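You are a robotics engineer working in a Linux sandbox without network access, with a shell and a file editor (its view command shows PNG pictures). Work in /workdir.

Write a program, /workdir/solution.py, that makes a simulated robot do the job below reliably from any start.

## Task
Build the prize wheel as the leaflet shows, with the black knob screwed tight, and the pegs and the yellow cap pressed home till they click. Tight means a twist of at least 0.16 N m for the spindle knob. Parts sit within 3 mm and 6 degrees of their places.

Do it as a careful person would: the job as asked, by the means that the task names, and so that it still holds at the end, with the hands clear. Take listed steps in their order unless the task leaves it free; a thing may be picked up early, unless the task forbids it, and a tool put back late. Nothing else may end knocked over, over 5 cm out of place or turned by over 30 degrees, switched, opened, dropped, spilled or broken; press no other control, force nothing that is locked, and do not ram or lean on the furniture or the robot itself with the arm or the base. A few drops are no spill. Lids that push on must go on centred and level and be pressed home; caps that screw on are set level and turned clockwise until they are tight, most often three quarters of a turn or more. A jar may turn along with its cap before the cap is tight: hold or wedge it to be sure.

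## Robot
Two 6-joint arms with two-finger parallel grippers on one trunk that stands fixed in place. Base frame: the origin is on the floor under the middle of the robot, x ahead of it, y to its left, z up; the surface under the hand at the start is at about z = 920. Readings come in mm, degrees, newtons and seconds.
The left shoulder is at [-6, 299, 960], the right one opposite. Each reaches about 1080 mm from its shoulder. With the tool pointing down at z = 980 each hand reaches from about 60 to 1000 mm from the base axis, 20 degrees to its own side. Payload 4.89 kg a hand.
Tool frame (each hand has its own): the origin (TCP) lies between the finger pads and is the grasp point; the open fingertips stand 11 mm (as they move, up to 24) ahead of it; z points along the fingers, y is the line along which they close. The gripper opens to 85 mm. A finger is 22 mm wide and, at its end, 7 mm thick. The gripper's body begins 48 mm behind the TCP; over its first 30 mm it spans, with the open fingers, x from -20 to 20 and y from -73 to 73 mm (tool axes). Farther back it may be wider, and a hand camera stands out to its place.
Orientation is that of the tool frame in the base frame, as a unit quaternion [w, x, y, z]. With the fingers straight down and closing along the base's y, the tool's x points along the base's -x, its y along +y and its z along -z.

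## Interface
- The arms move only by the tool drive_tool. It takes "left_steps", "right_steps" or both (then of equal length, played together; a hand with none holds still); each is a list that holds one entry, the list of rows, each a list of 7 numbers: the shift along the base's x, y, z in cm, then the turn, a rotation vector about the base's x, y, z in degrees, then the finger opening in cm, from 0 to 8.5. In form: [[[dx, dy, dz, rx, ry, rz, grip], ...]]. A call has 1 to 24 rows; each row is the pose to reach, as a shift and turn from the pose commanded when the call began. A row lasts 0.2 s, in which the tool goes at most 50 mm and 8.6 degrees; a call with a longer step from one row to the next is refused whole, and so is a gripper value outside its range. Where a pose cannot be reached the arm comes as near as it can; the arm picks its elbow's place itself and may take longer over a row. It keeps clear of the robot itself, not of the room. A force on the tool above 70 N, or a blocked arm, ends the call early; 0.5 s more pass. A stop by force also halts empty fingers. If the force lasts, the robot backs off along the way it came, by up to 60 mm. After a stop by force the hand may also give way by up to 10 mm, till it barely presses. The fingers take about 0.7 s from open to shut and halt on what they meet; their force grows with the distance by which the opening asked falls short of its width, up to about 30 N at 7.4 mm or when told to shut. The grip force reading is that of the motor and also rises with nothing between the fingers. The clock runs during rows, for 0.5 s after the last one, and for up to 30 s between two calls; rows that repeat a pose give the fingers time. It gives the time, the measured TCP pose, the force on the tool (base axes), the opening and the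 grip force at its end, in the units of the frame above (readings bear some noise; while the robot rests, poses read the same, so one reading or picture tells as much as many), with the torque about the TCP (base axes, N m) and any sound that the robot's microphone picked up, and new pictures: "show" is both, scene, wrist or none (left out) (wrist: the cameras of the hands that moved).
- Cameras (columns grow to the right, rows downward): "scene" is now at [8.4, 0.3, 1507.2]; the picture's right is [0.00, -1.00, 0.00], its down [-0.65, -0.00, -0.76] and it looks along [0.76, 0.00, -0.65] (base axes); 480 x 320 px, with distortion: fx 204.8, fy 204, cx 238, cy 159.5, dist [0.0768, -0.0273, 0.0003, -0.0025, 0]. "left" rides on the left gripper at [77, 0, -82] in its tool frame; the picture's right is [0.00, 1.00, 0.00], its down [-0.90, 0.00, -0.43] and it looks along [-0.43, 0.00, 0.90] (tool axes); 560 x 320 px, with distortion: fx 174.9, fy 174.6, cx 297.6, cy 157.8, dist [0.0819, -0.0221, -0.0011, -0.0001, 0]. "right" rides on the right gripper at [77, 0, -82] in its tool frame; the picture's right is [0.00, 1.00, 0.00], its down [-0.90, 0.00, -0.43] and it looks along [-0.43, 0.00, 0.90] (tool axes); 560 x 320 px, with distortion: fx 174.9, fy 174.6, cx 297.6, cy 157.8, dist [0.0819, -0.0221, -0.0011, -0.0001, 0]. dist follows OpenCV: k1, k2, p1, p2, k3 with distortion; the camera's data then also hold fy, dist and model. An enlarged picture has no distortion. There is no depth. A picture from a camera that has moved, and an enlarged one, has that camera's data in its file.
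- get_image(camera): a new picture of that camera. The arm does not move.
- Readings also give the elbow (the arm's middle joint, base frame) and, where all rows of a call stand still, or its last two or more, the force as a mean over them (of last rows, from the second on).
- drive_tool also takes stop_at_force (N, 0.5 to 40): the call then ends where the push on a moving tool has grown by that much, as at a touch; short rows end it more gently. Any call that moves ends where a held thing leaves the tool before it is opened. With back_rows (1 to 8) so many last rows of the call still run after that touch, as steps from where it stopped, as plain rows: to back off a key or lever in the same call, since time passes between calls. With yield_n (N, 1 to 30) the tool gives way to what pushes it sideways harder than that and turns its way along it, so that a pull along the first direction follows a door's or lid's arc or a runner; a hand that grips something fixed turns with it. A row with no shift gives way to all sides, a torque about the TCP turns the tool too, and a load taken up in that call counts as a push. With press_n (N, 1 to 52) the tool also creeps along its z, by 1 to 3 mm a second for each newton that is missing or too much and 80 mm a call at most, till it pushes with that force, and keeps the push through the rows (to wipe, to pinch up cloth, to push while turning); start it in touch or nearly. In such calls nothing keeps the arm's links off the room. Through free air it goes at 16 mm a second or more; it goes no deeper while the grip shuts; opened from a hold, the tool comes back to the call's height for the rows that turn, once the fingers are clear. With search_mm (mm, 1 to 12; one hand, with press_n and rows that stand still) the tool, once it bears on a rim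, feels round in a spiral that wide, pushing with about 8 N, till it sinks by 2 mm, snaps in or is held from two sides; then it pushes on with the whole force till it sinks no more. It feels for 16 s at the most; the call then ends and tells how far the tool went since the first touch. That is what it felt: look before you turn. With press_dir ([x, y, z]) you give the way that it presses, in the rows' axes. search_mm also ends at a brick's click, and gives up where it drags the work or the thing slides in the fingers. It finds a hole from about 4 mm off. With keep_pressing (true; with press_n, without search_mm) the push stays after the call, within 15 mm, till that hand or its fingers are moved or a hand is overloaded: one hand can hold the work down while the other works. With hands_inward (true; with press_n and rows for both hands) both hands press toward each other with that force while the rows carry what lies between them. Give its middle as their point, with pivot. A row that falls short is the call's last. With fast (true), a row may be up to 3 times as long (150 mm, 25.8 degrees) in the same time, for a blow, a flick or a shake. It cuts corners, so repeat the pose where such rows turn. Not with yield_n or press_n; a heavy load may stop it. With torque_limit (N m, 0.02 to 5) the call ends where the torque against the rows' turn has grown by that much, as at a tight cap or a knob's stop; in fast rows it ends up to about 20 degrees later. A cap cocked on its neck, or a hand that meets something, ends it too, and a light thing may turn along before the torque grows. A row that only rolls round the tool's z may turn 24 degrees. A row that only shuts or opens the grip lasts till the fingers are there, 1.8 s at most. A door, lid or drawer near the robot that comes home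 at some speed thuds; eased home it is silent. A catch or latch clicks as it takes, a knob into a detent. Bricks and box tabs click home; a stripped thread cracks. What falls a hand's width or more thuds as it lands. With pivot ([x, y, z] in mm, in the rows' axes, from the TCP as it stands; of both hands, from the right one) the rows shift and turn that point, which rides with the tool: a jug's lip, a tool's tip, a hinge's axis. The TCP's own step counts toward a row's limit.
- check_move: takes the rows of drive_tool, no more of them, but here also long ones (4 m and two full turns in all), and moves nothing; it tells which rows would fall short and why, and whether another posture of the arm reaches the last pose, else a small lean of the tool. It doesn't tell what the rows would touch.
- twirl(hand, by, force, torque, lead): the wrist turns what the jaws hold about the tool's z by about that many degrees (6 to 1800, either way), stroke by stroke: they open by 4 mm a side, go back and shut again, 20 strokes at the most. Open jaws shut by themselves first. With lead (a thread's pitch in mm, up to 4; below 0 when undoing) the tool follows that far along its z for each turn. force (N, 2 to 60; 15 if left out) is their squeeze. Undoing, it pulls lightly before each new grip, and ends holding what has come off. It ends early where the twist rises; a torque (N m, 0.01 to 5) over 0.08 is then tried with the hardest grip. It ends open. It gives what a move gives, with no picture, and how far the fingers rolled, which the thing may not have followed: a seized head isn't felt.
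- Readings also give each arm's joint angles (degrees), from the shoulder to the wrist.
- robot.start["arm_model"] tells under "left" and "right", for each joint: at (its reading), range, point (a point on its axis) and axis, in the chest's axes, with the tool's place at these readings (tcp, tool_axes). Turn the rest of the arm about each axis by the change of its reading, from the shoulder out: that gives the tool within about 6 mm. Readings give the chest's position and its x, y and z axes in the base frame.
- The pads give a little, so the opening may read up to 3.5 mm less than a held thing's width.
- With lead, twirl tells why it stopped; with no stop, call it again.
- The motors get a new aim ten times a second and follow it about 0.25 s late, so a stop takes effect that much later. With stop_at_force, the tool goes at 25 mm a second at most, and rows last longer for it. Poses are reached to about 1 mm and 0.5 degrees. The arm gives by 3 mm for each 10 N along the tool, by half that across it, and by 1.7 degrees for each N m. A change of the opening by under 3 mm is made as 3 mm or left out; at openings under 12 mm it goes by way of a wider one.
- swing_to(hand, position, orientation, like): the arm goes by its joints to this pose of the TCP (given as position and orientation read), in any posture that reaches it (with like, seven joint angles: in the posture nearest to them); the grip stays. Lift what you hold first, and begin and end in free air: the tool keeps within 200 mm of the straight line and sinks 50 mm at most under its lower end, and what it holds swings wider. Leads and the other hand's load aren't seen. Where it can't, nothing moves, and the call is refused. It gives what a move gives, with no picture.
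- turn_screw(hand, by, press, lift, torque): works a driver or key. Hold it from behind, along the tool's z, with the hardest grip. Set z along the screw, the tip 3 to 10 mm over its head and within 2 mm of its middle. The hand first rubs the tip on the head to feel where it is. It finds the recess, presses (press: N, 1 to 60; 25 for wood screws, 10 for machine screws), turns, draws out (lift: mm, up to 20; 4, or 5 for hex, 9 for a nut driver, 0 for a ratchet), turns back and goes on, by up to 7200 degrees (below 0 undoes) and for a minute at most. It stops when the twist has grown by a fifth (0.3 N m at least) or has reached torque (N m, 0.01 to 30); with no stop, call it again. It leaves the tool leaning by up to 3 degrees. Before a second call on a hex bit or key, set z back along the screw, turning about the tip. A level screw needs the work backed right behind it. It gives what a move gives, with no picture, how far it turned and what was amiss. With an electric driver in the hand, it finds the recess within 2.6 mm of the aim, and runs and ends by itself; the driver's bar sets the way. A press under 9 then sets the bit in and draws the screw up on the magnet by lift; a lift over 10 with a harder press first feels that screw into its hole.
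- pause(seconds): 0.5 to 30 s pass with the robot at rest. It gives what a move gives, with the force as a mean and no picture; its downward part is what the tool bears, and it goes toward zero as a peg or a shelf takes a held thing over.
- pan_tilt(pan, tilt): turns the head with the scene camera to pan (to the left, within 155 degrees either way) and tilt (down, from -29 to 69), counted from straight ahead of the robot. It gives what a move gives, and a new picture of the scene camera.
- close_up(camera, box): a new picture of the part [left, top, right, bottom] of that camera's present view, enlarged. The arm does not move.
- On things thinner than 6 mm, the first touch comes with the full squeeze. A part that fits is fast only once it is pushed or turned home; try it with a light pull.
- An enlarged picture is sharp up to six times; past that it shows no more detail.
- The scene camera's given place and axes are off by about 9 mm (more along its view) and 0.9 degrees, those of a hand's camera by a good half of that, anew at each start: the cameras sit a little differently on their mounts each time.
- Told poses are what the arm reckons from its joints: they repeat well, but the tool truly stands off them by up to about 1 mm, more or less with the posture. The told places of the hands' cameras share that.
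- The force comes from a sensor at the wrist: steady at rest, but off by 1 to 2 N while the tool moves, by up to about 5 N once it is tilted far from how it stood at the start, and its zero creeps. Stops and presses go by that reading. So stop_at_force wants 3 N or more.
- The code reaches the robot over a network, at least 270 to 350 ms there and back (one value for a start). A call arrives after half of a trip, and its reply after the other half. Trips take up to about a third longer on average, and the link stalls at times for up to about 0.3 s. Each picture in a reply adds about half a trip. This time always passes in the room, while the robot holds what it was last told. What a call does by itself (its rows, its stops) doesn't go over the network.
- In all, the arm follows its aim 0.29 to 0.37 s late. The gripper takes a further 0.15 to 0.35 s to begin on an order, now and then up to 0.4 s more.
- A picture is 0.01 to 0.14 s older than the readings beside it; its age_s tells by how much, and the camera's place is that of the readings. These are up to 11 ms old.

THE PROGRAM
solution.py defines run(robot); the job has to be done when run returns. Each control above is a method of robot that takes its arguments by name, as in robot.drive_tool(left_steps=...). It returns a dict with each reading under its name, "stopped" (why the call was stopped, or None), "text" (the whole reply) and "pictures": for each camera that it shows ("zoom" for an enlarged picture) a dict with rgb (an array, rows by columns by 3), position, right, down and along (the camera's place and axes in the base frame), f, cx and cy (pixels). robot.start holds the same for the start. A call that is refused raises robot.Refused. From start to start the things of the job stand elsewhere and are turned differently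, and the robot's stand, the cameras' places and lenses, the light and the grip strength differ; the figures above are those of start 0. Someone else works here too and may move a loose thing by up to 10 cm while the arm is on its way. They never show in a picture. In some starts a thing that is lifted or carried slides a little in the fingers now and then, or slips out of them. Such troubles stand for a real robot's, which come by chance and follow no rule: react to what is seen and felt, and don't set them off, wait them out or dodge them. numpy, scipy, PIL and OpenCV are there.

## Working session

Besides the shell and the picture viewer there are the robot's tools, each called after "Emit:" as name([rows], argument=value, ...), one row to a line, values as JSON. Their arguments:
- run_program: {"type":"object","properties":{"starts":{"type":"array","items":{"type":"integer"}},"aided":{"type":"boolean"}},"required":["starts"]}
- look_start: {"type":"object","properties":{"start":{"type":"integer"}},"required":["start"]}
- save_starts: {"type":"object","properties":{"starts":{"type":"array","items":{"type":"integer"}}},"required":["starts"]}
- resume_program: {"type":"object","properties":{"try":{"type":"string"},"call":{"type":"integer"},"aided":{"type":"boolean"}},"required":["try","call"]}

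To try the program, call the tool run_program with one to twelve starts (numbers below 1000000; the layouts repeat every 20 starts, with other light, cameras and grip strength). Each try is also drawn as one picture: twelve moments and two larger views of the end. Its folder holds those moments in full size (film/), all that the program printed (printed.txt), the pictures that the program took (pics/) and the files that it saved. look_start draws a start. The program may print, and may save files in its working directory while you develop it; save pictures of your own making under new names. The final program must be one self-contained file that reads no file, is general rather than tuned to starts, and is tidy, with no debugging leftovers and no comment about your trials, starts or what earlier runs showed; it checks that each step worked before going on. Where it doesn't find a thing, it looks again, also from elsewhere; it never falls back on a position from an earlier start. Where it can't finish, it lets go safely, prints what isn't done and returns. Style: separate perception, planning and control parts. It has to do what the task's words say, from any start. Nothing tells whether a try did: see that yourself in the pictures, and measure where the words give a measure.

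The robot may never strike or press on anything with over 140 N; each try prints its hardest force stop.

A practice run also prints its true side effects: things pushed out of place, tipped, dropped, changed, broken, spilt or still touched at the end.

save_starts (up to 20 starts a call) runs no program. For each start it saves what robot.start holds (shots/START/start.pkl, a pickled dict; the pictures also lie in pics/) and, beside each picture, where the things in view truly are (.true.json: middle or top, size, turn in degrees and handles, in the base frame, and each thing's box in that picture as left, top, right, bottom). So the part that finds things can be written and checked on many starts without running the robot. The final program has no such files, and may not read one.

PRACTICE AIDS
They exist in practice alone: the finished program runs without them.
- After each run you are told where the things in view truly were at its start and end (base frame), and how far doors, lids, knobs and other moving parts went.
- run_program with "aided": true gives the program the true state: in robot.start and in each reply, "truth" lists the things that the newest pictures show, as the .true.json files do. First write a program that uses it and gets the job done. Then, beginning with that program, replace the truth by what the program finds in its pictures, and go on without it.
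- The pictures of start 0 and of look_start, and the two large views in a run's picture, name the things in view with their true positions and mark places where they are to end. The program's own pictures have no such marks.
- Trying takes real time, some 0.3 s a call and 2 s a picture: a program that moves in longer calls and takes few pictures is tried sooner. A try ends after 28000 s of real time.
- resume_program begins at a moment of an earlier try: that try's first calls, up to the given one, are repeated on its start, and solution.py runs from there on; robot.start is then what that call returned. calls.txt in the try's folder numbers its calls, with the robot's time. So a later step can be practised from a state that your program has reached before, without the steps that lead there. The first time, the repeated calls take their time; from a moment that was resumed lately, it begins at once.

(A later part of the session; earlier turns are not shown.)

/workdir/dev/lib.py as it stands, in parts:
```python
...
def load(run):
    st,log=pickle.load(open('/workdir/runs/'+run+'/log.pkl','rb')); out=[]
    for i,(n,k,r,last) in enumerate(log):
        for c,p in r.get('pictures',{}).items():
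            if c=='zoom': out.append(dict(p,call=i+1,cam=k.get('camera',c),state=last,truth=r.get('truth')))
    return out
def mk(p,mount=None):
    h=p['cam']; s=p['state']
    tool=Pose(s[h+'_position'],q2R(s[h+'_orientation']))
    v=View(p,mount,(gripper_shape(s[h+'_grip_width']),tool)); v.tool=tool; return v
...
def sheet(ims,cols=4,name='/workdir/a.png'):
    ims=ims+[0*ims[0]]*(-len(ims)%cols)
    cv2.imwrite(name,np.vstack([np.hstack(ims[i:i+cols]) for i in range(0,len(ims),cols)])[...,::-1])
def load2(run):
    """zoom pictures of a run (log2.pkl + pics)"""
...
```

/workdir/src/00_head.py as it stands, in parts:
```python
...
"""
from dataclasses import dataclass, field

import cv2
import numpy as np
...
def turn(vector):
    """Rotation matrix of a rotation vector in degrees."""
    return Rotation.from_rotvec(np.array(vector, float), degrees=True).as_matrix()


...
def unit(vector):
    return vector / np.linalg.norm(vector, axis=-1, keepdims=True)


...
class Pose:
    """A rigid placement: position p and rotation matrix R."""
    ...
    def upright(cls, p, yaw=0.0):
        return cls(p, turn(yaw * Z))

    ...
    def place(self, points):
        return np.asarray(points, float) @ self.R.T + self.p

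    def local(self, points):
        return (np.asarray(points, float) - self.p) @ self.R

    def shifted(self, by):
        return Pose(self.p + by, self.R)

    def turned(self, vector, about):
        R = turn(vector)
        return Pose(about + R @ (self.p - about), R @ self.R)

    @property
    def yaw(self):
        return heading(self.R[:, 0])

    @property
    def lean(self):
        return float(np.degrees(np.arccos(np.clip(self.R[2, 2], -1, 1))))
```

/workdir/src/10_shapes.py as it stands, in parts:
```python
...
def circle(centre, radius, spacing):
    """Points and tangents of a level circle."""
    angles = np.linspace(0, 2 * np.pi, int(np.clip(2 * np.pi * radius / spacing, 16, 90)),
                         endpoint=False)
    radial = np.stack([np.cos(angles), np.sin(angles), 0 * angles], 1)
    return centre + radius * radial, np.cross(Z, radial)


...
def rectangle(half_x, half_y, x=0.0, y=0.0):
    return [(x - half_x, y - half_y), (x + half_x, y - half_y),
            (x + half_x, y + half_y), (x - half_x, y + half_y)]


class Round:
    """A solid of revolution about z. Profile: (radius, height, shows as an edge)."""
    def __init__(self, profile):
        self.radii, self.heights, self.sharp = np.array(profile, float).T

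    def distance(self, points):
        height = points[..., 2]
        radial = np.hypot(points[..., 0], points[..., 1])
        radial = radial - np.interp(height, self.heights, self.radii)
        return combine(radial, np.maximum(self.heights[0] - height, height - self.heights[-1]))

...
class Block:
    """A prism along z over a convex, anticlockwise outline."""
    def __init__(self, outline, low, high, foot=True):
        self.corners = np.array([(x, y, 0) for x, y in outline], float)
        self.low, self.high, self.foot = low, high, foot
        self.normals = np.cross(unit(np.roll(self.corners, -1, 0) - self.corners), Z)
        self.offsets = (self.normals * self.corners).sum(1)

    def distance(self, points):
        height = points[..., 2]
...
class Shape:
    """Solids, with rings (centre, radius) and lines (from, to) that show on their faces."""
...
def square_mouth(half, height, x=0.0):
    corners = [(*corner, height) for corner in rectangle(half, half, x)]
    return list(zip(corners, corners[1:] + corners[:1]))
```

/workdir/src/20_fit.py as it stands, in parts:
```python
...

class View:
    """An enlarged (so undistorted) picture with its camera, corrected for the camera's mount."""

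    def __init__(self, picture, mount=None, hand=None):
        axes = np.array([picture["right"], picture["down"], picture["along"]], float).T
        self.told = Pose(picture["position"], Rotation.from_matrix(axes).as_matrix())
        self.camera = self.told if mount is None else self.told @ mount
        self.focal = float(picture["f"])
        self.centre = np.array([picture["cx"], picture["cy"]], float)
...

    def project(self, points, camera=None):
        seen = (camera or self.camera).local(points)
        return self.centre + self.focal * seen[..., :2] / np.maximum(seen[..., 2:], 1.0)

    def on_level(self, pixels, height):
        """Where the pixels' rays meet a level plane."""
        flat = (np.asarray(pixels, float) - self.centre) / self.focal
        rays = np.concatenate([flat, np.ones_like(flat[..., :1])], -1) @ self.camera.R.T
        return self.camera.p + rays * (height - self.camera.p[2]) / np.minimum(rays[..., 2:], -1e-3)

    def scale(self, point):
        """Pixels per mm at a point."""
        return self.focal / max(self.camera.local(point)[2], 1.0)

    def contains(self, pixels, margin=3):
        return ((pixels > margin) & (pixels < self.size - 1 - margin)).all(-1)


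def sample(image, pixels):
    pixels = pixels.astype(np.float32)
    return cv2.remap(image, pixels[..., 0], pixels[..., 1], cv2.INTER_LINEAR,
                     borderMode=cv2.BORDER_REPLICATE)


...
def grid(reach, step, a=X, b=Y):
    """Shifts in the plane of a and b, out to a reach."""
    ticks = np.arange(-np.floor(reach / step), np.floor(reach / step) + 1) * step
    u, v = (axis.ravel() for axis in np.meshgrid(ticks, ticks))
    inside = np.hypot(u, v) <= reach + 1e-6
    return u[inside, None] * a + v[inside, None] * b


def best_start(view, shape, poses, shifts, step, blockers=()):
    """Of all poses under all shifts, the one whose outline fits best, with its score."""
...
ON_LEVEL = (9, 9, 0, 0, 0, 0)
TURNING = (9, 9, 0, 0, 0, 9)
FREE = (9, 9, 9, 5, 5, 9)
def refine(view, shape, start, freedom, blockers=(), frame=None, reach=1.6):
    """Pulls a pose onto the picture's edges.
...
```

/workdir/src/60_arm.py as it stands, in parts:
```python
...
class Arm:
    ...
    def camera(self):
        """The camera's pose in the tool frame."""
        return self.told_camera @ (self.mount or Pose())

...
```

```bash
cd /workdir && python - <<'EOF'
s=open('src/10_shapes.py').read()
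s=s.replace('''        self.radii, self.heights, self.sharp = np.array(profile, float).T
''','''        self.radii, self.heights, self.sharp = np.array(profile, float).T
        self.hull = np.vstack([circle(height * Z, radius, 5)[0]
                               for radius, height in zip(self.radii, self.heights)])
''')
s=s.replace('''        self.offsets = (self.normals * self.corners).sum(1)
''','''        self.offsets = (self.normals * self.corners).sum(1)
        self.hull = np.vstack([self.corners + low * Z, self.corners + high * Z])
''')
s=s.replace('''    def distance(self, points):
        return np.min([solid''','''    @property
    def hull(self):
        return np.vstack([solid.hull for solid in self.solids])

    def distance(self, points):
        return np.min([solid''')
open('src/10_shapes.py','w').write(s)
EOF
cat > src/15_kit.py <<'EOF'


# ======================================================================================
# The kit and the leaflet's steps
# ======================================================================================

@dataclass(eq=False)
class Kind:
    """A kind of part. Its frame has the origin in the middle of its foot and z up, as built."""
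    name: str
    shape: Shape
    colour: str
    width: float = 0.0          # between the fingers
    tip: float = 0.0            # how far above its foot the fingers end
    grip_x: float = 0.0         # where along its x they hold it
    flats: float = 0.0          # turn from one pair of flats to the next (0: round)
    period: float = 0.0         # turn after which it fits its seat again (0: any)
    holder: Shape = None        # what it is laid out in
    raised: float = 0.0         # how far that holder lifts it off the board

    @property
    def height(self):
        return self.shape.hull[:, 2].max()


SOCKET_X = 102.0
PEG_HOLES = [turn((30 + 60 * k) * Z) @ (68 * X) + 10 * Z for k in range(6)]

PLINTH = Kind("plinth", Shape(
    [Block(rectangle(88.8, 59.8, 29), 0, 11.8, foot=False), Round([(5, 12, 1), (5, 69, 1)]),
     Round([(4, 69, 0), (4, 80, 0), (3, 81, 1)]), Block(rectangle(11.2, 11.2, SOCKET_X), 12, 34)],
    lines=square_mouth(6.3, 34, SOCKET_X), spacing=2), "black", period=360,
    holder=Shape([Block(rectangle(100, 71, 29), 0, 9)]))
BEARING = Kind("bearing", Shape([Round([(15, 0.4, 1), (15, 19.6, 1)])], rings=[(20 * Z, 5.6)]),
               "yellow", width=30, tip=7)
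WHEEL = Kind("wheel", Shape(
    [Round([(80, 0, 0), (80, 9.7, 0)]), Round([(19, 10, 1), (19, 27.7, 1)])],
    rings=[(28 * Z, 5.6), (10 * Z, 77)] + [(hole, 4.0) for hole in PEG_HOLES], spacing=3),
    "blue", width=38, tip=13, period=360)
PLATE = Kind("hub plate", Shape([Round([(22, 0.4, 1), (22, 7.6, 1)])], rings=[(8 * Z, 5.6)]),
             "green", width=44, tip=1, holder=Shape([Round([(10, 0, 0), (10, 8, 0)])]), raised=8)
KNOB = Kind("knob", Shape([Round([(16, 0, 1), (16, 18, 1), (13, 21, 0), (5, 23, 0)])]),
            "black", width=32, tip=6)
PEG = Kind("peg", Shape([Round([(3.5, 0, 1), (3.5, 9, 0)]),
                         Round([(6.5, 9, 1), (6.5, 30, 1), (4.5, 32, 1)])], spacing=1),
           "grey", width=13, tip=14, holder=Shape([Round([(10, 0, 1), (10, 9, 1)])]))
POST = Kind("post", Shape([Block(rectangle(6, 6), 0, 59), Block(rectangle(4, 4), 59, 69.5),
                           Round([(3.3, 69.5, 0), (3.3, 78.5, 1), (2.2, 80, 1)])], spacing=1),
            "grey", width=12, tip=36, flats=90, period=90,
            holder=Shape([Block(rectangle(11, 11), 0, 18)]))
ARROW = Kind("arrow", Shape([Block([(-50, 0), (-28, -12), (12, -12), (12, 12), (-28, 12)], 0, 10)],
                            lines=square_mouth(4.5, 10)),
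             "red", width=24, tip=1.5, grip_x=-8, flats=180, period=360, raised=8,
             holder=Shape([Block(rectangle(3, 20, x), 0, 8) for x in (-28, -8)]))
CAP = Kind("cap", Shape([Round([(9, 0, 1), (9, 14, 1), (5, 17, 0)])], spacing=1),
           "yellow", width=18, tip=3.5)
SMALL_PARTS = (BEARING, PLATE, KNOB, PEG, POST, ARROW, CAP)


@dataclass(eq=False)
class Step:
    kind: Kind
    carrier: Kind               # the part it goes on or into
    seat: np.ndarray            # its place in the carrier's frame
    depth: float                # how far above that place it first meets the carrier
    clicks: bool = False


STEPS = [Step(BEARING, PLINTH, 12 * Z, 69),
         Step(WHEEL, PLINTH, 32 * Z, 49),
         Step(PLATE, PLINTH, 60 * Z, 21),
         Step(KNOB, PLINTH, 69.3 * Z, 11.7),
         *[Step(PEG, WHEEL, hole - 9 * Z, 9, clicks=True) for hole in PEG_HOLES],
         Step(POST, PLINTH, SOCKET_X * X + 12 * Z, 22),
         Step(ARROW, POST, 59 * Z, 21),
         Step(CAP, POST, 70 * Z, 10, clicks=True)]


def fingertip(opening):
    """How far the fingertips stand ahead of the TCP."""
    return 24.0 - 0.93 * (57.15 - np.sqrt(57.15 ** 2 - (opening / 2 - 5) ** 2))


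def gripper_boxes(opening):
    """The gripper as boxes (x range, y range, z range) in the tool frame."""
    tip, gap = fingertip(opening), opening / 2
    finger = [((-11, 11), (gap, gap + 7), (tip - 38, tip)),
              ((-8, 8), (gap + 7, gap + 14), (tip - 38, tip - 7)),
              ((-19, 19), (gap, gap + 34), (tip - 62, tip - 39)),
              ((-19, 19), (gap, 73), (-95, tip - 62))]
    mirrored = [(x, (-y[1], -y[0]), z) for x, y, z in finger]
    body = [((-20, 20), (-30, 30), (-95, -48)), ((-54, -30), (-20, 20), (-120, -76)),
            ((62, 100), (-22, 22), (-112, -76))]
    return finger + mirrored + body


def gripper_shape(opening):
    """The gripper, as it hides things from its own camera."""
    return Shape([Block([(x[0], y[0]), (x[1], y[0]), (x[1], y[1]), (x[0], y[1])], *z)
                  for x, y, z in gripper_boxes(opening)[:9]])
EOF
cat > src/30_find.py <<'EOF'


# Colours as ranges of log(R/G), log(B/G) and log(G), counted from those of the wooden board.
COLOURS = {"red": ((0.42, -0.05, -9), (9, 0.8, 9)),
           "green": ((-9, -0.7, -9), (-0.45, 0.3, 9)),
           "blue": ((-9, 0.58, -9), (-0.36, 9, 9)),
           "yellow": ((-0.3, -9, -9), (0.5, -0.33, 9)),
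           "black": ((-0.36, 0.16, -9), (-0.06, 0.58, -0.45)),
           "grey": ((-0.36, 0.14, -0.45), (-0.06, 0.58, 9)),
           "wood": ((-0.13, -0.25, -0.7), (0.2, 0.16, 0.5))}
SECTORS = ("yellow", "red", "blue") * 2


def colour_masks(rgb):
    logs = np.log(cv2.GaussianBlur(rgb.astype(np.float32), (0, 0), 0.8) + 6)
    tones = np.stack([logs[..., 0] - logs[..., 1], logs[..., 2] - logs[..., 1], logs[..., 1]], -1)
    woody = cv2.inRange(tones, (0.08, -0.6, 4.0), (0.42, -0.18, 9.0)) > 0
    tones -= np.median(tones[woody], 0) if woody.mean() > 0.03 else np.float32([0.22, -0.35, 4.9])
    return {name: cv2.inRange(tones, np.float32(low), np.float32(high)) // 255
            for name, (low, high) in COLOURS.items()}


def silhouette(view, bodies):
    mask = np.zeros(view.rgb.shape[:2], np.uint8)
    for shape, pose in bodies:
        for solid in shape.solids:
            points = pose.place(solid.hull)
            pixels = view.project(points[view.camera.local(points)[:, 2] > 5])
            if len(pixels) > 2:
                cv2.fillConvexPoly(mask, cv2.convexHull(np.int32(pixels * 4)), 1, shift=2)
    return mask


def blobs(mask, least):
    """The pixels of each patch of a mask, with its holes filled."""
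    mask = cv2.morphologyEx(mask, cv2.MORPH_OPEN, np.ones((3, 3), np.uint8))
    for contour in cv2.findContours(mask, cv2.RETR_EXTERNAL, cv2.CHAIN_APPROX_SIMPLE)[0]:
        if cv2.contourArea(contour) >= least:
            yield cv2.findNonZero(cv2.fillPoly(np.zeros_like(mask), [contour], 1))[:, 0]


def colour_share(view, colour, shape, pose, blockers=()):
    """How much of what can be seen of a shape has that colour."""
    seen = silhouette(view, [(shape, pose)]) > silhouette(view, [*blockers, *view.hand])
    return float(view.colours[colour][seen].mean()) if seen.sum() > 20 else 0.0


def level_rectangle(view, pixels, height):
    """The smallest rectangle round pixels of a level face: pose (x along it), length and width."""
    centre, size, angle = cv2.minAreaRect(np.float32(view.on_level(pixels, height)[:, :2]))
    return Pose.upright([*centre, height], angle + 90 * (size[1] > size[0])), max(size), min(size)


def sector_share(view, pose):
    """How much of the wheel's colour pattern shows at that pose."""
    angles, radii = np.meshgrid(np.radians(np.arange(2.5, 360, 5)), (30, 38, 62, 72))
    points = np.stack([radii * np.cos(angles), radii * np.sin(angles), 10 + 0 * radii], -1)
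    pixels = view.project(pose.place(points))
    sectors = np.round(np.degrees(angles) / 60).astype(int) % 6
    return sum(sample(view.colours[colour], pixels)[(sectors == k) & view.contains(pixels)].sum()
               for k, colour in enumerate(SECTORS)) / angles.size


def spot_wheel(view, level):
    """The wheel's rough pose, from its colours; good to a half turn. None if it doesn't show."""
    poses = []
    for pixels in blobs(view.colours["blue"], 12):
        sector = view.on_level(pixels, level + 10).mean(0) - 10 * Z
        poses += [Pose.upright(sector - turn((yaw + 120) * Z) @ (52 * X), yaw)
                  for yaw in range(0, 360, 10)]
    shares = [sector_share(view, pose) for pose in poses]
    return poses[int(np.argmax(shares))] if poses and max(shares) > 0.4 else None


def fit_wheel(view, rough, blockers=(), heights=(0,)):
    """The wheel's pose in all six freedoms, from a rough one."""
    poses = [rough.shifted(unit(view.camera.p - rough.p) * height) for height in heights]
    pose, _ = best_start(view, WHEEL.shape, poses, grid(14, 2), 2, blockers)
    turns = np.arange(-30, 30.1, 1.0)
    shares = np.array([sector_share(view, pose.turned(by * Z, pose.p)) for by in turns])
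    pose = pose.turned(turns[shares >= shares.max() - 0.02].mean() * Z, pose.p)
    pose = refine(view, WHEEL.shape, pose, FREE, blockers, reach=4).pose
    return refine(view, WHEEL.shape, pose, FREE, blockers)


def spot_plinth(view, level):
    """The rough pose of the plinth's base plate (middle, x along it), or None."""
    found = []
    for pixels in blobs(view.colours["black"], 60):
        pose, length, width = level_rectangle(view, pixels, level + 12)
        found.append((abs(length - 190) / 190 + abs(width - 120) / 120, pose.shifted(-12 * Z)))
    miss, pose = min(found, key=lambda entry: entry[0], default=(9, None))
    return pose if miss < 0.45 else None


def fit_plinth(view, plate):
    """The plinth's pose, from the rough one of its base plate."""
    matches = []
    for way in (0, 180):
        poses = [plate @ Pose.upright([0, 0, 0], way + by) @ Pose(-29 * X) for by in (-3, 0, 3)]
        pose, _ = best_start(view, PLINTH.shape, poses, grid(15, 1.5), 1.5)
        pose = refine(view, PLINTH.shape, pose, TURNING, reach=3).pose
        matches.append(refine(view, PLINTH.shape, pose, TURNING))
    return max(matches, key=lambda match: match.support)


def spot_board(view, level, inside):
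    """The board that bears a point: its pose (x along it), length and width."""
    wood = cv2.morphologyEx(view.colours["wood"], cv2.MORPH_CLOSE, np.ones((3, 3), np.uint8))
    target = view.project(inside)
    nearest = min(blobs(wood, 60), key=lambda p: np.linalg.norm(p - target, axis=1).min())
    return level_rectangle(view, nearest, level)


@dataclass(eq=False)
class Thing:
    kind: Kind
    pose: Pose
    score: float = 1.0

    @property
    def body(self):
        return self.kind.shape, self.pose

    @property
    def points(self):
        return self.pose.place(self.kind.shape.hull)


def overlap(view, pixels, shape, pose):
    """Intersection over union of a patch and a shape's silhouette."""
    mask = silhouette(view, [(shape, pose)])
    common = int(mask[pixels[:, 1], pixels[:, 0]].sum())
    return common / (int(mask.sum()) + len(pixels) - common)


def explain_patch(view, pixels, kind, level, blockers):
    """The part of that kind which best explains a patch of colour, or None."""
    middle = kind.shape.hull.mean(0) * [1, 1, 0] + kind.height * (0.85 if kind is POST else 0.55) * Z
    poses = []
    for height in {level, level + kind.raised}:
        centre = view.on_level(pixels.mean(0), height + middle[2])
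        poses += [Pose.upright(centre, yaw) @ Pose(-middle)
                  for yaw in np.arange(0, kind.period or 1, 10)]
    if kind is POST:
        if not 15 < len(pixels) / view.scale(poses[0].p) ** 2 < 600:
            return None
        shape, reach = kind.shape + kind.holder, 9
    else:
        overlaps = [overlap(view, pixels, kind.shape, pose) for pose in poses]
        poses = [poses[k] for k in np.argsort(overlaps)[-4:] if overlaps[k] > 0.4]
        shape, reach = kind.shape, 3
    if not poses:
        return None
    pose, _ = best_start(view, shape, poses, grid(reach, 1), 1, blockers)
    match = refine(view, shape, pose, TURNING if kind.period else ON_LEVEL, blockers)
    likeness = 0.75 if kind is POST else overlap(view, pixels, kind.shape, match.pose)
    return Thing(kind, match.pose, match.support * likeness)


def spot_parts(view, level, bodies, plausible):
    """The small parts that show beside the known bodies, at places that are plausible."""
    spare = int(np.ceil(2 * view.focal / (view.camera.p[2] - level))) * 2 + 1
    known = cv2.dilate(silhouette(view, [*bodies, *view.hand]), np.ones((spare, spare), np.uint8))
    things = []
    for colour in COLOURS:
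        kinds = [kind for kind in SMALL_PARTS if kind.colour == colour]
        for pixels in blobs(view.colours[colour] & ~known, 12) if kinds else ():
            if plausible(view.on_level(pixels.mean(0), level + 15)):
                found = [explain_patch(view, pixels, kind, level, bodies) for kind in kinds]
                best = max(filter(None, found), key=lambda thing: thing.score, default=None)
                if best and best.score > 0.2:
                    things.append(best)
    return things
EOF
python - <<'EOF'
s=open('/workdir/src/20_fit.py').read()
s=s.replace('''    def project(self, points, camera=None):''','''    @cached_property
    def colours(self):
        return colour_masks(self.rgb)

    def project(self, points, camera=None):''')
open('/workdir/src/20_fit.py','w').write(s)
s=open('/workdir/src/00_head.py').read()
s=s.replace("from dataclasses import dataclass, field\n","from dataclasses import dataclass, field\nfrom functools import cached_property\n")
open('/workdir/src/00_head.py','w').write(s)
EOF
cat > dev/t4.py <<'EOF'
from lib import *
import time
S=[0,1,2,4,5,8,10,11,12,14,16,19]
M=pickle.load(open('/tmp/mounts.pkl','rb'))
np.set_printoptions(precision=1,suppress=True,linewidth=200)
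for s in S:
    st,P,log,_=load2('010_start%d'%s)
    W=np.array([t['centre'] for t in st['truth'] if t['name']=='painted wheel'][0],float); W[2]=940
    v=View(P[0]); t=time.time()
    w=spot_wheel(v,940); pl=spot_plinth(v,940); b=spot_board(v,940,pl.p)
    print(s,'wheel',w.p-W,round(w.yaw),round(sector_share(v,w),2),'plinth',pl.p-W-[14,-205,0],round(pl.yaw),'board',b[0].p-W-[60,-205,0],round(b[0].yaw),round(b[1]),round(b[2]),round(time.time()-t,1))
    v=mk(P[1]); t=time.time(); m=fit_wheel(v,spot_wheel(v,920),heights=(-10,0,10,20,30,40)); print('   wheel',m.pose.p-W,round(m.pose.yaw,1),round(m.support,2),round(time.time()-t,1),end='')
    v=mk(P[6],Pose(*M[s])); t=time.time(); m=fit_plinth(v,spot_plinth(v,940)); print('  plinth',m.pose.p-W-[-15,-205,0],round(m.pose.yaw,1),round(m.support,2),round(time.time()-t,1))
    for i in (5,6,7,8):
        v=mk(P[i],Pose(*M[s]) if i<7 else None); t=time.time()
        th=spot_parts(v,940,[(PLINTH.shape,m.pose),(WHEEL.shape,Pose(W))],lambda p: abs(p[0]-W[0]-60)<215 and abs(p[1]-W[1]+205)<360)
        print('    ',i,round(time.time()-t,1),' '.join('%s(%d,%d%s)%.2f'%(x.kind.name[:5],*(x.pose.p-W)[:2].round(),(',%d'%x.pose.yaw if x.kind.period else '')+(',z%d'%(x.pose.p[2]-940) if x.kind.raised else ''),x.score) for x in th))
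EOF
cd dev && python t4.py
```

```text
0 wheel [ 11.4 -33.1   0. ] 180 0.52 plinth [1109.9  692.     0. ] 18 board [18545.4  9044.7     0. ] 30 36806 6513 0.0
   wheel [ 4.4 -1.  -7.4] -180.0 0.89 0.2  plinth [-0.6  1.1  0. ] -0.1 0.88 0.3
     5 0.2 hub p(175,47,z0)0.71 beari(168,-34)0.74
     6 3.8 arrow(168,-449,0,z0)0.86 hub p(175,52,z0)0.82 beari(169,-35)0.61 cap(64,-447)0.80 knob(64,-369)0.58 post(148,-363,0)0.64 post(50,-331,36)0.24 peg(-10,-413)0.67 peg(-10,-363)0.74 peg(-65,-412)0.73 peg(-65,-363)0.82
     7 4.3 arrow(166,-440,0,z0)0.80 cap(63,-444)0.79 knob(64,-366)0.52 post(145,-361,1)0.66 peg(-9,-459)0.68 peg(-9,-411)0.71 peg(-9,-362)0.62 peg(-63,-459)0.75 peg(-63,-362)0.72 peg(-63,-411)0.74
     8 3.2 arrow(165,-441,0,z0)0.78 hub p(174,60,z0)0.79 beari(168,-35)0.67 cap(63,-444)0.53 knob(64,-367)0.61 post(145,-362,0)0.66 peg(-9,-362)0.74 peg(-9,-411)0.74 peg(-10,-459)0.72 peg(-63,-459)0.73 peg(-63,-362)0.69 peg(-63,-411)0.74Traceback (most recent call last):
  File "/workdir/dev/t4.py", line 10, in <module>
    w=spot_wheel(v,940); pl=spot_plinth(v,940); b=spot_board(v,940,pl.p)
                                                                   ^^^^
AttributeError: 'NoneType' object has no attribute 'p'
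```

```bash
cd /workdir && cat > /tmp/a.py <<'EOF'
import sys; sys.path.insert(0,'/workdir/dev')
from lib import *
C={'red':(255,0,0),'green':(0,255,0),'blue':(0,0,255),'yellow':(255,255,0),'black':(40,40,40),'grey':(200,200,200),'wood':(160,110,60)}
ims=[]
for s in (0,1,8,19):
    st,P,log,_=load2('010_start%d'%s)
    v=View(P[0]); im=np.full_like(v.rgb,(255,0,255))
    for k,c in C.items(): im[v.colours[k]>0]=c
    ims+= [cv2.resize(x[60:240,100:420],None,fx=2,fy=2,interpolation=0) for x in (v.rgb,im)]
sheet(ims,2)
EOF
python /tmp/a.py
```

```text
(no output)
```

View /workdir/a.png

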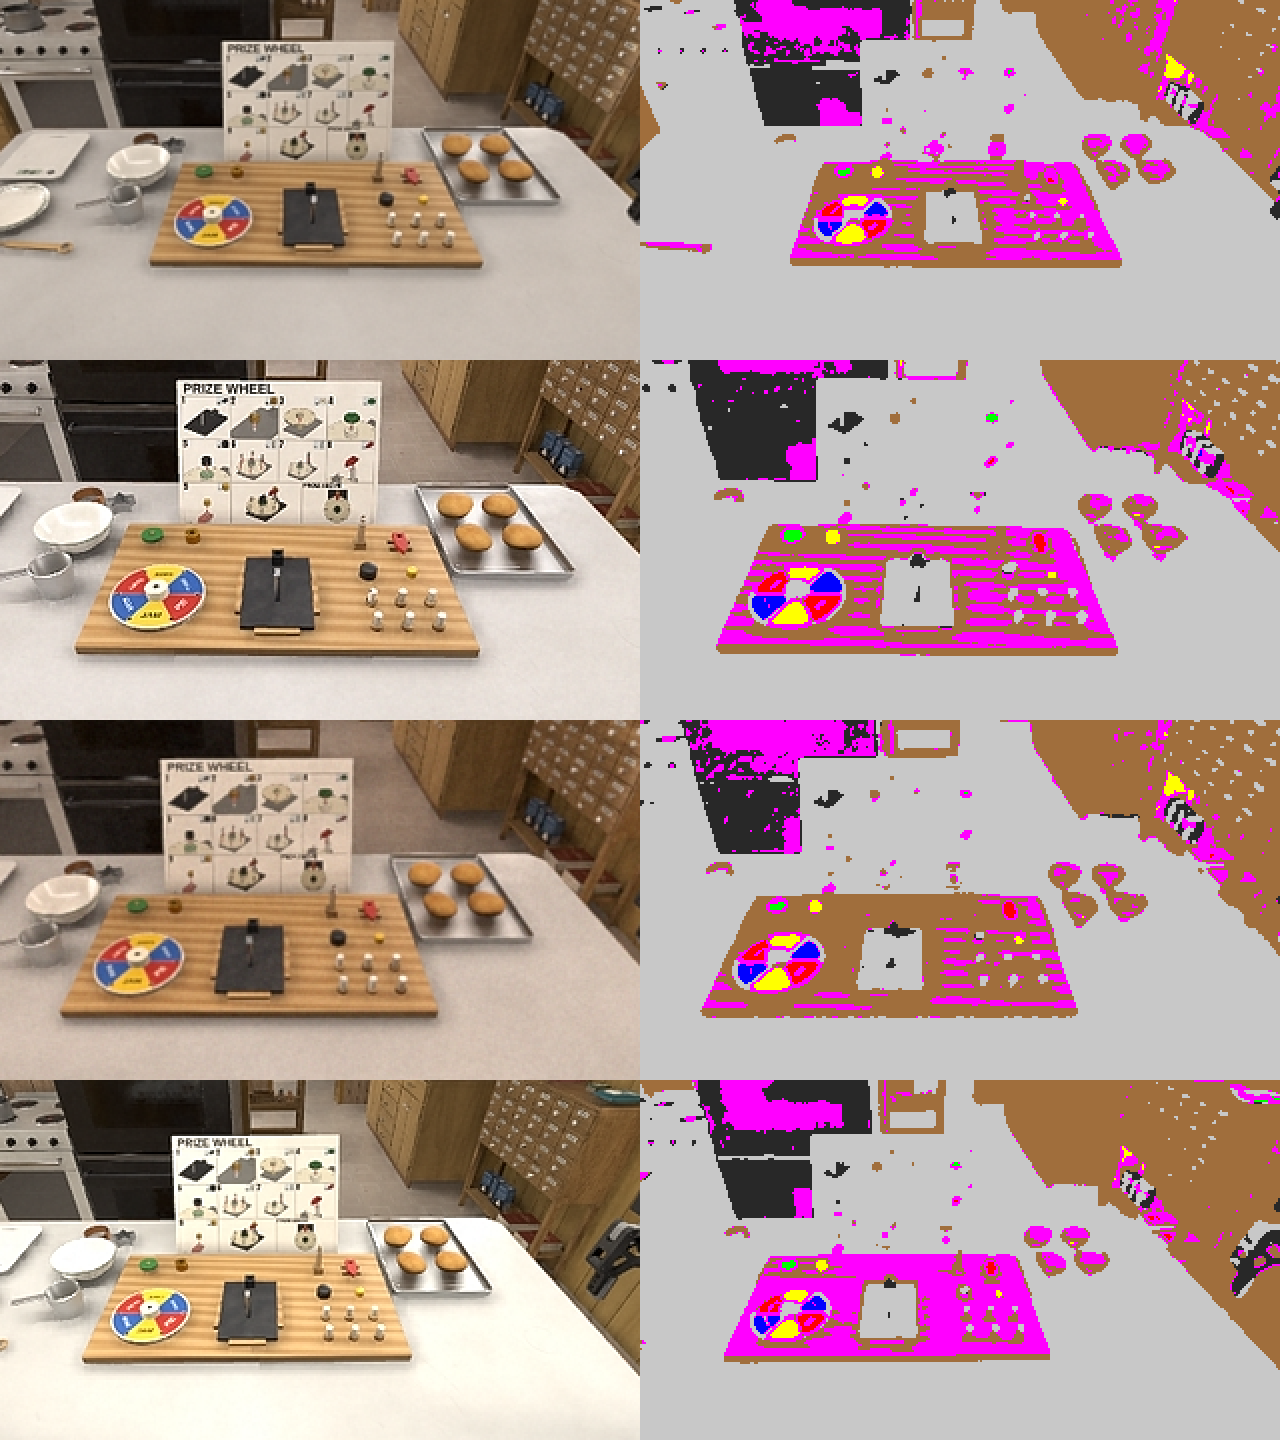

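```bash
cd /workdir && python - <<'EOF'
s=open('src/20_fit.py').read()
s=s.replace('''    def colours(self):
        return colour_masks(self.rgb)
''','''    def colours(self):
        """A mask for each colour, over the part of the picture that shows the bench in reach."""
        spots = self.on_level(np.indices(self.size).T, BENCH_LEVEL)
        near = (np.hypot(spots[..., 0], spots[..., 1]) < 1200) & (np.abs(spots[..., 1]) < 700)
        return colour_masks(self.rgb, near)
''')
s=s.replace('''class View:''','''BENCH_LEVEL = 920.0


class View:''')
open('src/20_fit.py','w').write(s)
s=open('src/30_find.py').read()
s=s.replace('def colour_masks(rgb):','def colour_masks(rgb, region):')
s=s.replace('''    woody = cv2.inRange(tones, (0.08, -0.6, 4.0), (0.42, -0.18, 9.0)) > 0
    tones -= np.median(tones[woody], 0) if woody.mean() > 0.03 else''','''    woody = region & (cv2.inRange(tones, (0.08, -0.6, 4.2), (0.42, -0.2, 9.0)) > 0)
    tones -= np.median(tones[woody], 0) if woody.mean() > 0.015 else''')
s=s.replace("np.float32(high)) // 255","np.float32(high)) & region")
s=s.replace('"wood": ((-0.13, -0.25, -0.7), (0.2, 0.16, 0.5))','"wood": ((-0.13, -0.25, -0.7), (0.2, 0.16, 9))')
s=s.replace('''    poses = []
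    for height in {level, level + kind.raised}:
        centre = view.on_level(pixels.mean(0), height + middle[2])
        poses += [Pose.upright(centre, yaw) @ Pose(-middle)
                  for yaw in np.arange(0, kind.period or 1, 10)]
''','''    centre = view.on_level(pixels.mean(0), level + kind.raised + middle[2])
    poses = [Pose.upright(centre, yaw) @ Pose(-middle) for yaw in np.arange(0, kind.period or 1, 10)]
''')
open('src/30_find.py','w').write(s)
EOF
cd dev && python t4.py
```

```text
Traceback (most recent call last):
  File "/workdir/dev/t4.py", line 10, in <module>
    w=spot_wheel(v,940); pl=spot_plinth(v,940); b=spot_board(v,940,pl.p)
                                                                   ^^^^
AttributeError: 'NoneType' object has no attribute 'p'
```

```bash
cd /workdir && python /tmp/a.py; cat > /tmp/b.py <<'EOF'
import sys; sys.path.insert(0,'/workdir/dev')
from lib import *
for s in [0,1,2,4,5,8,10,11,12,14,16,19]:
    st,P,log,_=load2('010_start%d'%s)
    W=np.array([t['centre'] for t in st['truth'] if t['name']=='painted wheel'][0],float); W[2]=940
    v=View(P[0]); 
    l=np.log(cv2.GaussianBlur(v.rgb.astype(np.float32),(0,0),.8)+6); t=np.stack([l[...,0]-l[...,1],l[...,2]-l[...,1],l[...,1]],-1)
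    a,b=[sample(t,v.project(W+np.array([p]))[None])[0,0] for p in ([-20,-235,12],[120,-100,0])]
    print(s,(a-b).round(2),b.round(2),[(round(x[1]),round(x[2])) for x in [level_rectangle(v,p,952) for p in blobs(v.colours['black'],60)]])
EOF
python /tmp/b.py
```

```text
0 [-0.22  0.39 -0.72] [ 0.26 -0.4   4.95] []
1 [-0.22  0.39 -0.7 ] [ 0.26 -0.4   5.13] [(194, 117)]
2 [-0.23  0.4  -0.67] [ 0.2  -0.35  4.93] []
4 [-0.21  0.39 -0.69] [ 0.23 -0.39  5.02] []
5 [-0.26  0.42 -0.58] [ 0.24 -0.37  4.87] [(43, 25), (43, 21), (181, 115), (187, 91)]
8 [-0.21  0.38 -0.72] [ 0.31 -0.44  4.95] [(170, 106), (110, 67)]
10 [-0.22  0.4  -0.66] [ 0.22 -0.37  5.08] []
11 [-0.23  0.43 -0.69] [ 0.26 -0.44  4.81] [(182, 115)]
12 [-0.23  0.37 -0.71] [ 0.24 -0.4   4.93] []
14 [-0.21  0.37 -0.78] [ 0.21 -0.38  5.16] []
16 [-0.2   0.39 -0.79] [ 0.26 -0.41  4.98] [(186, 115), (163, 66)]
19 [-0.22  0.4  -0.7 ] [ 0.24 -0.43  5.23] []
```

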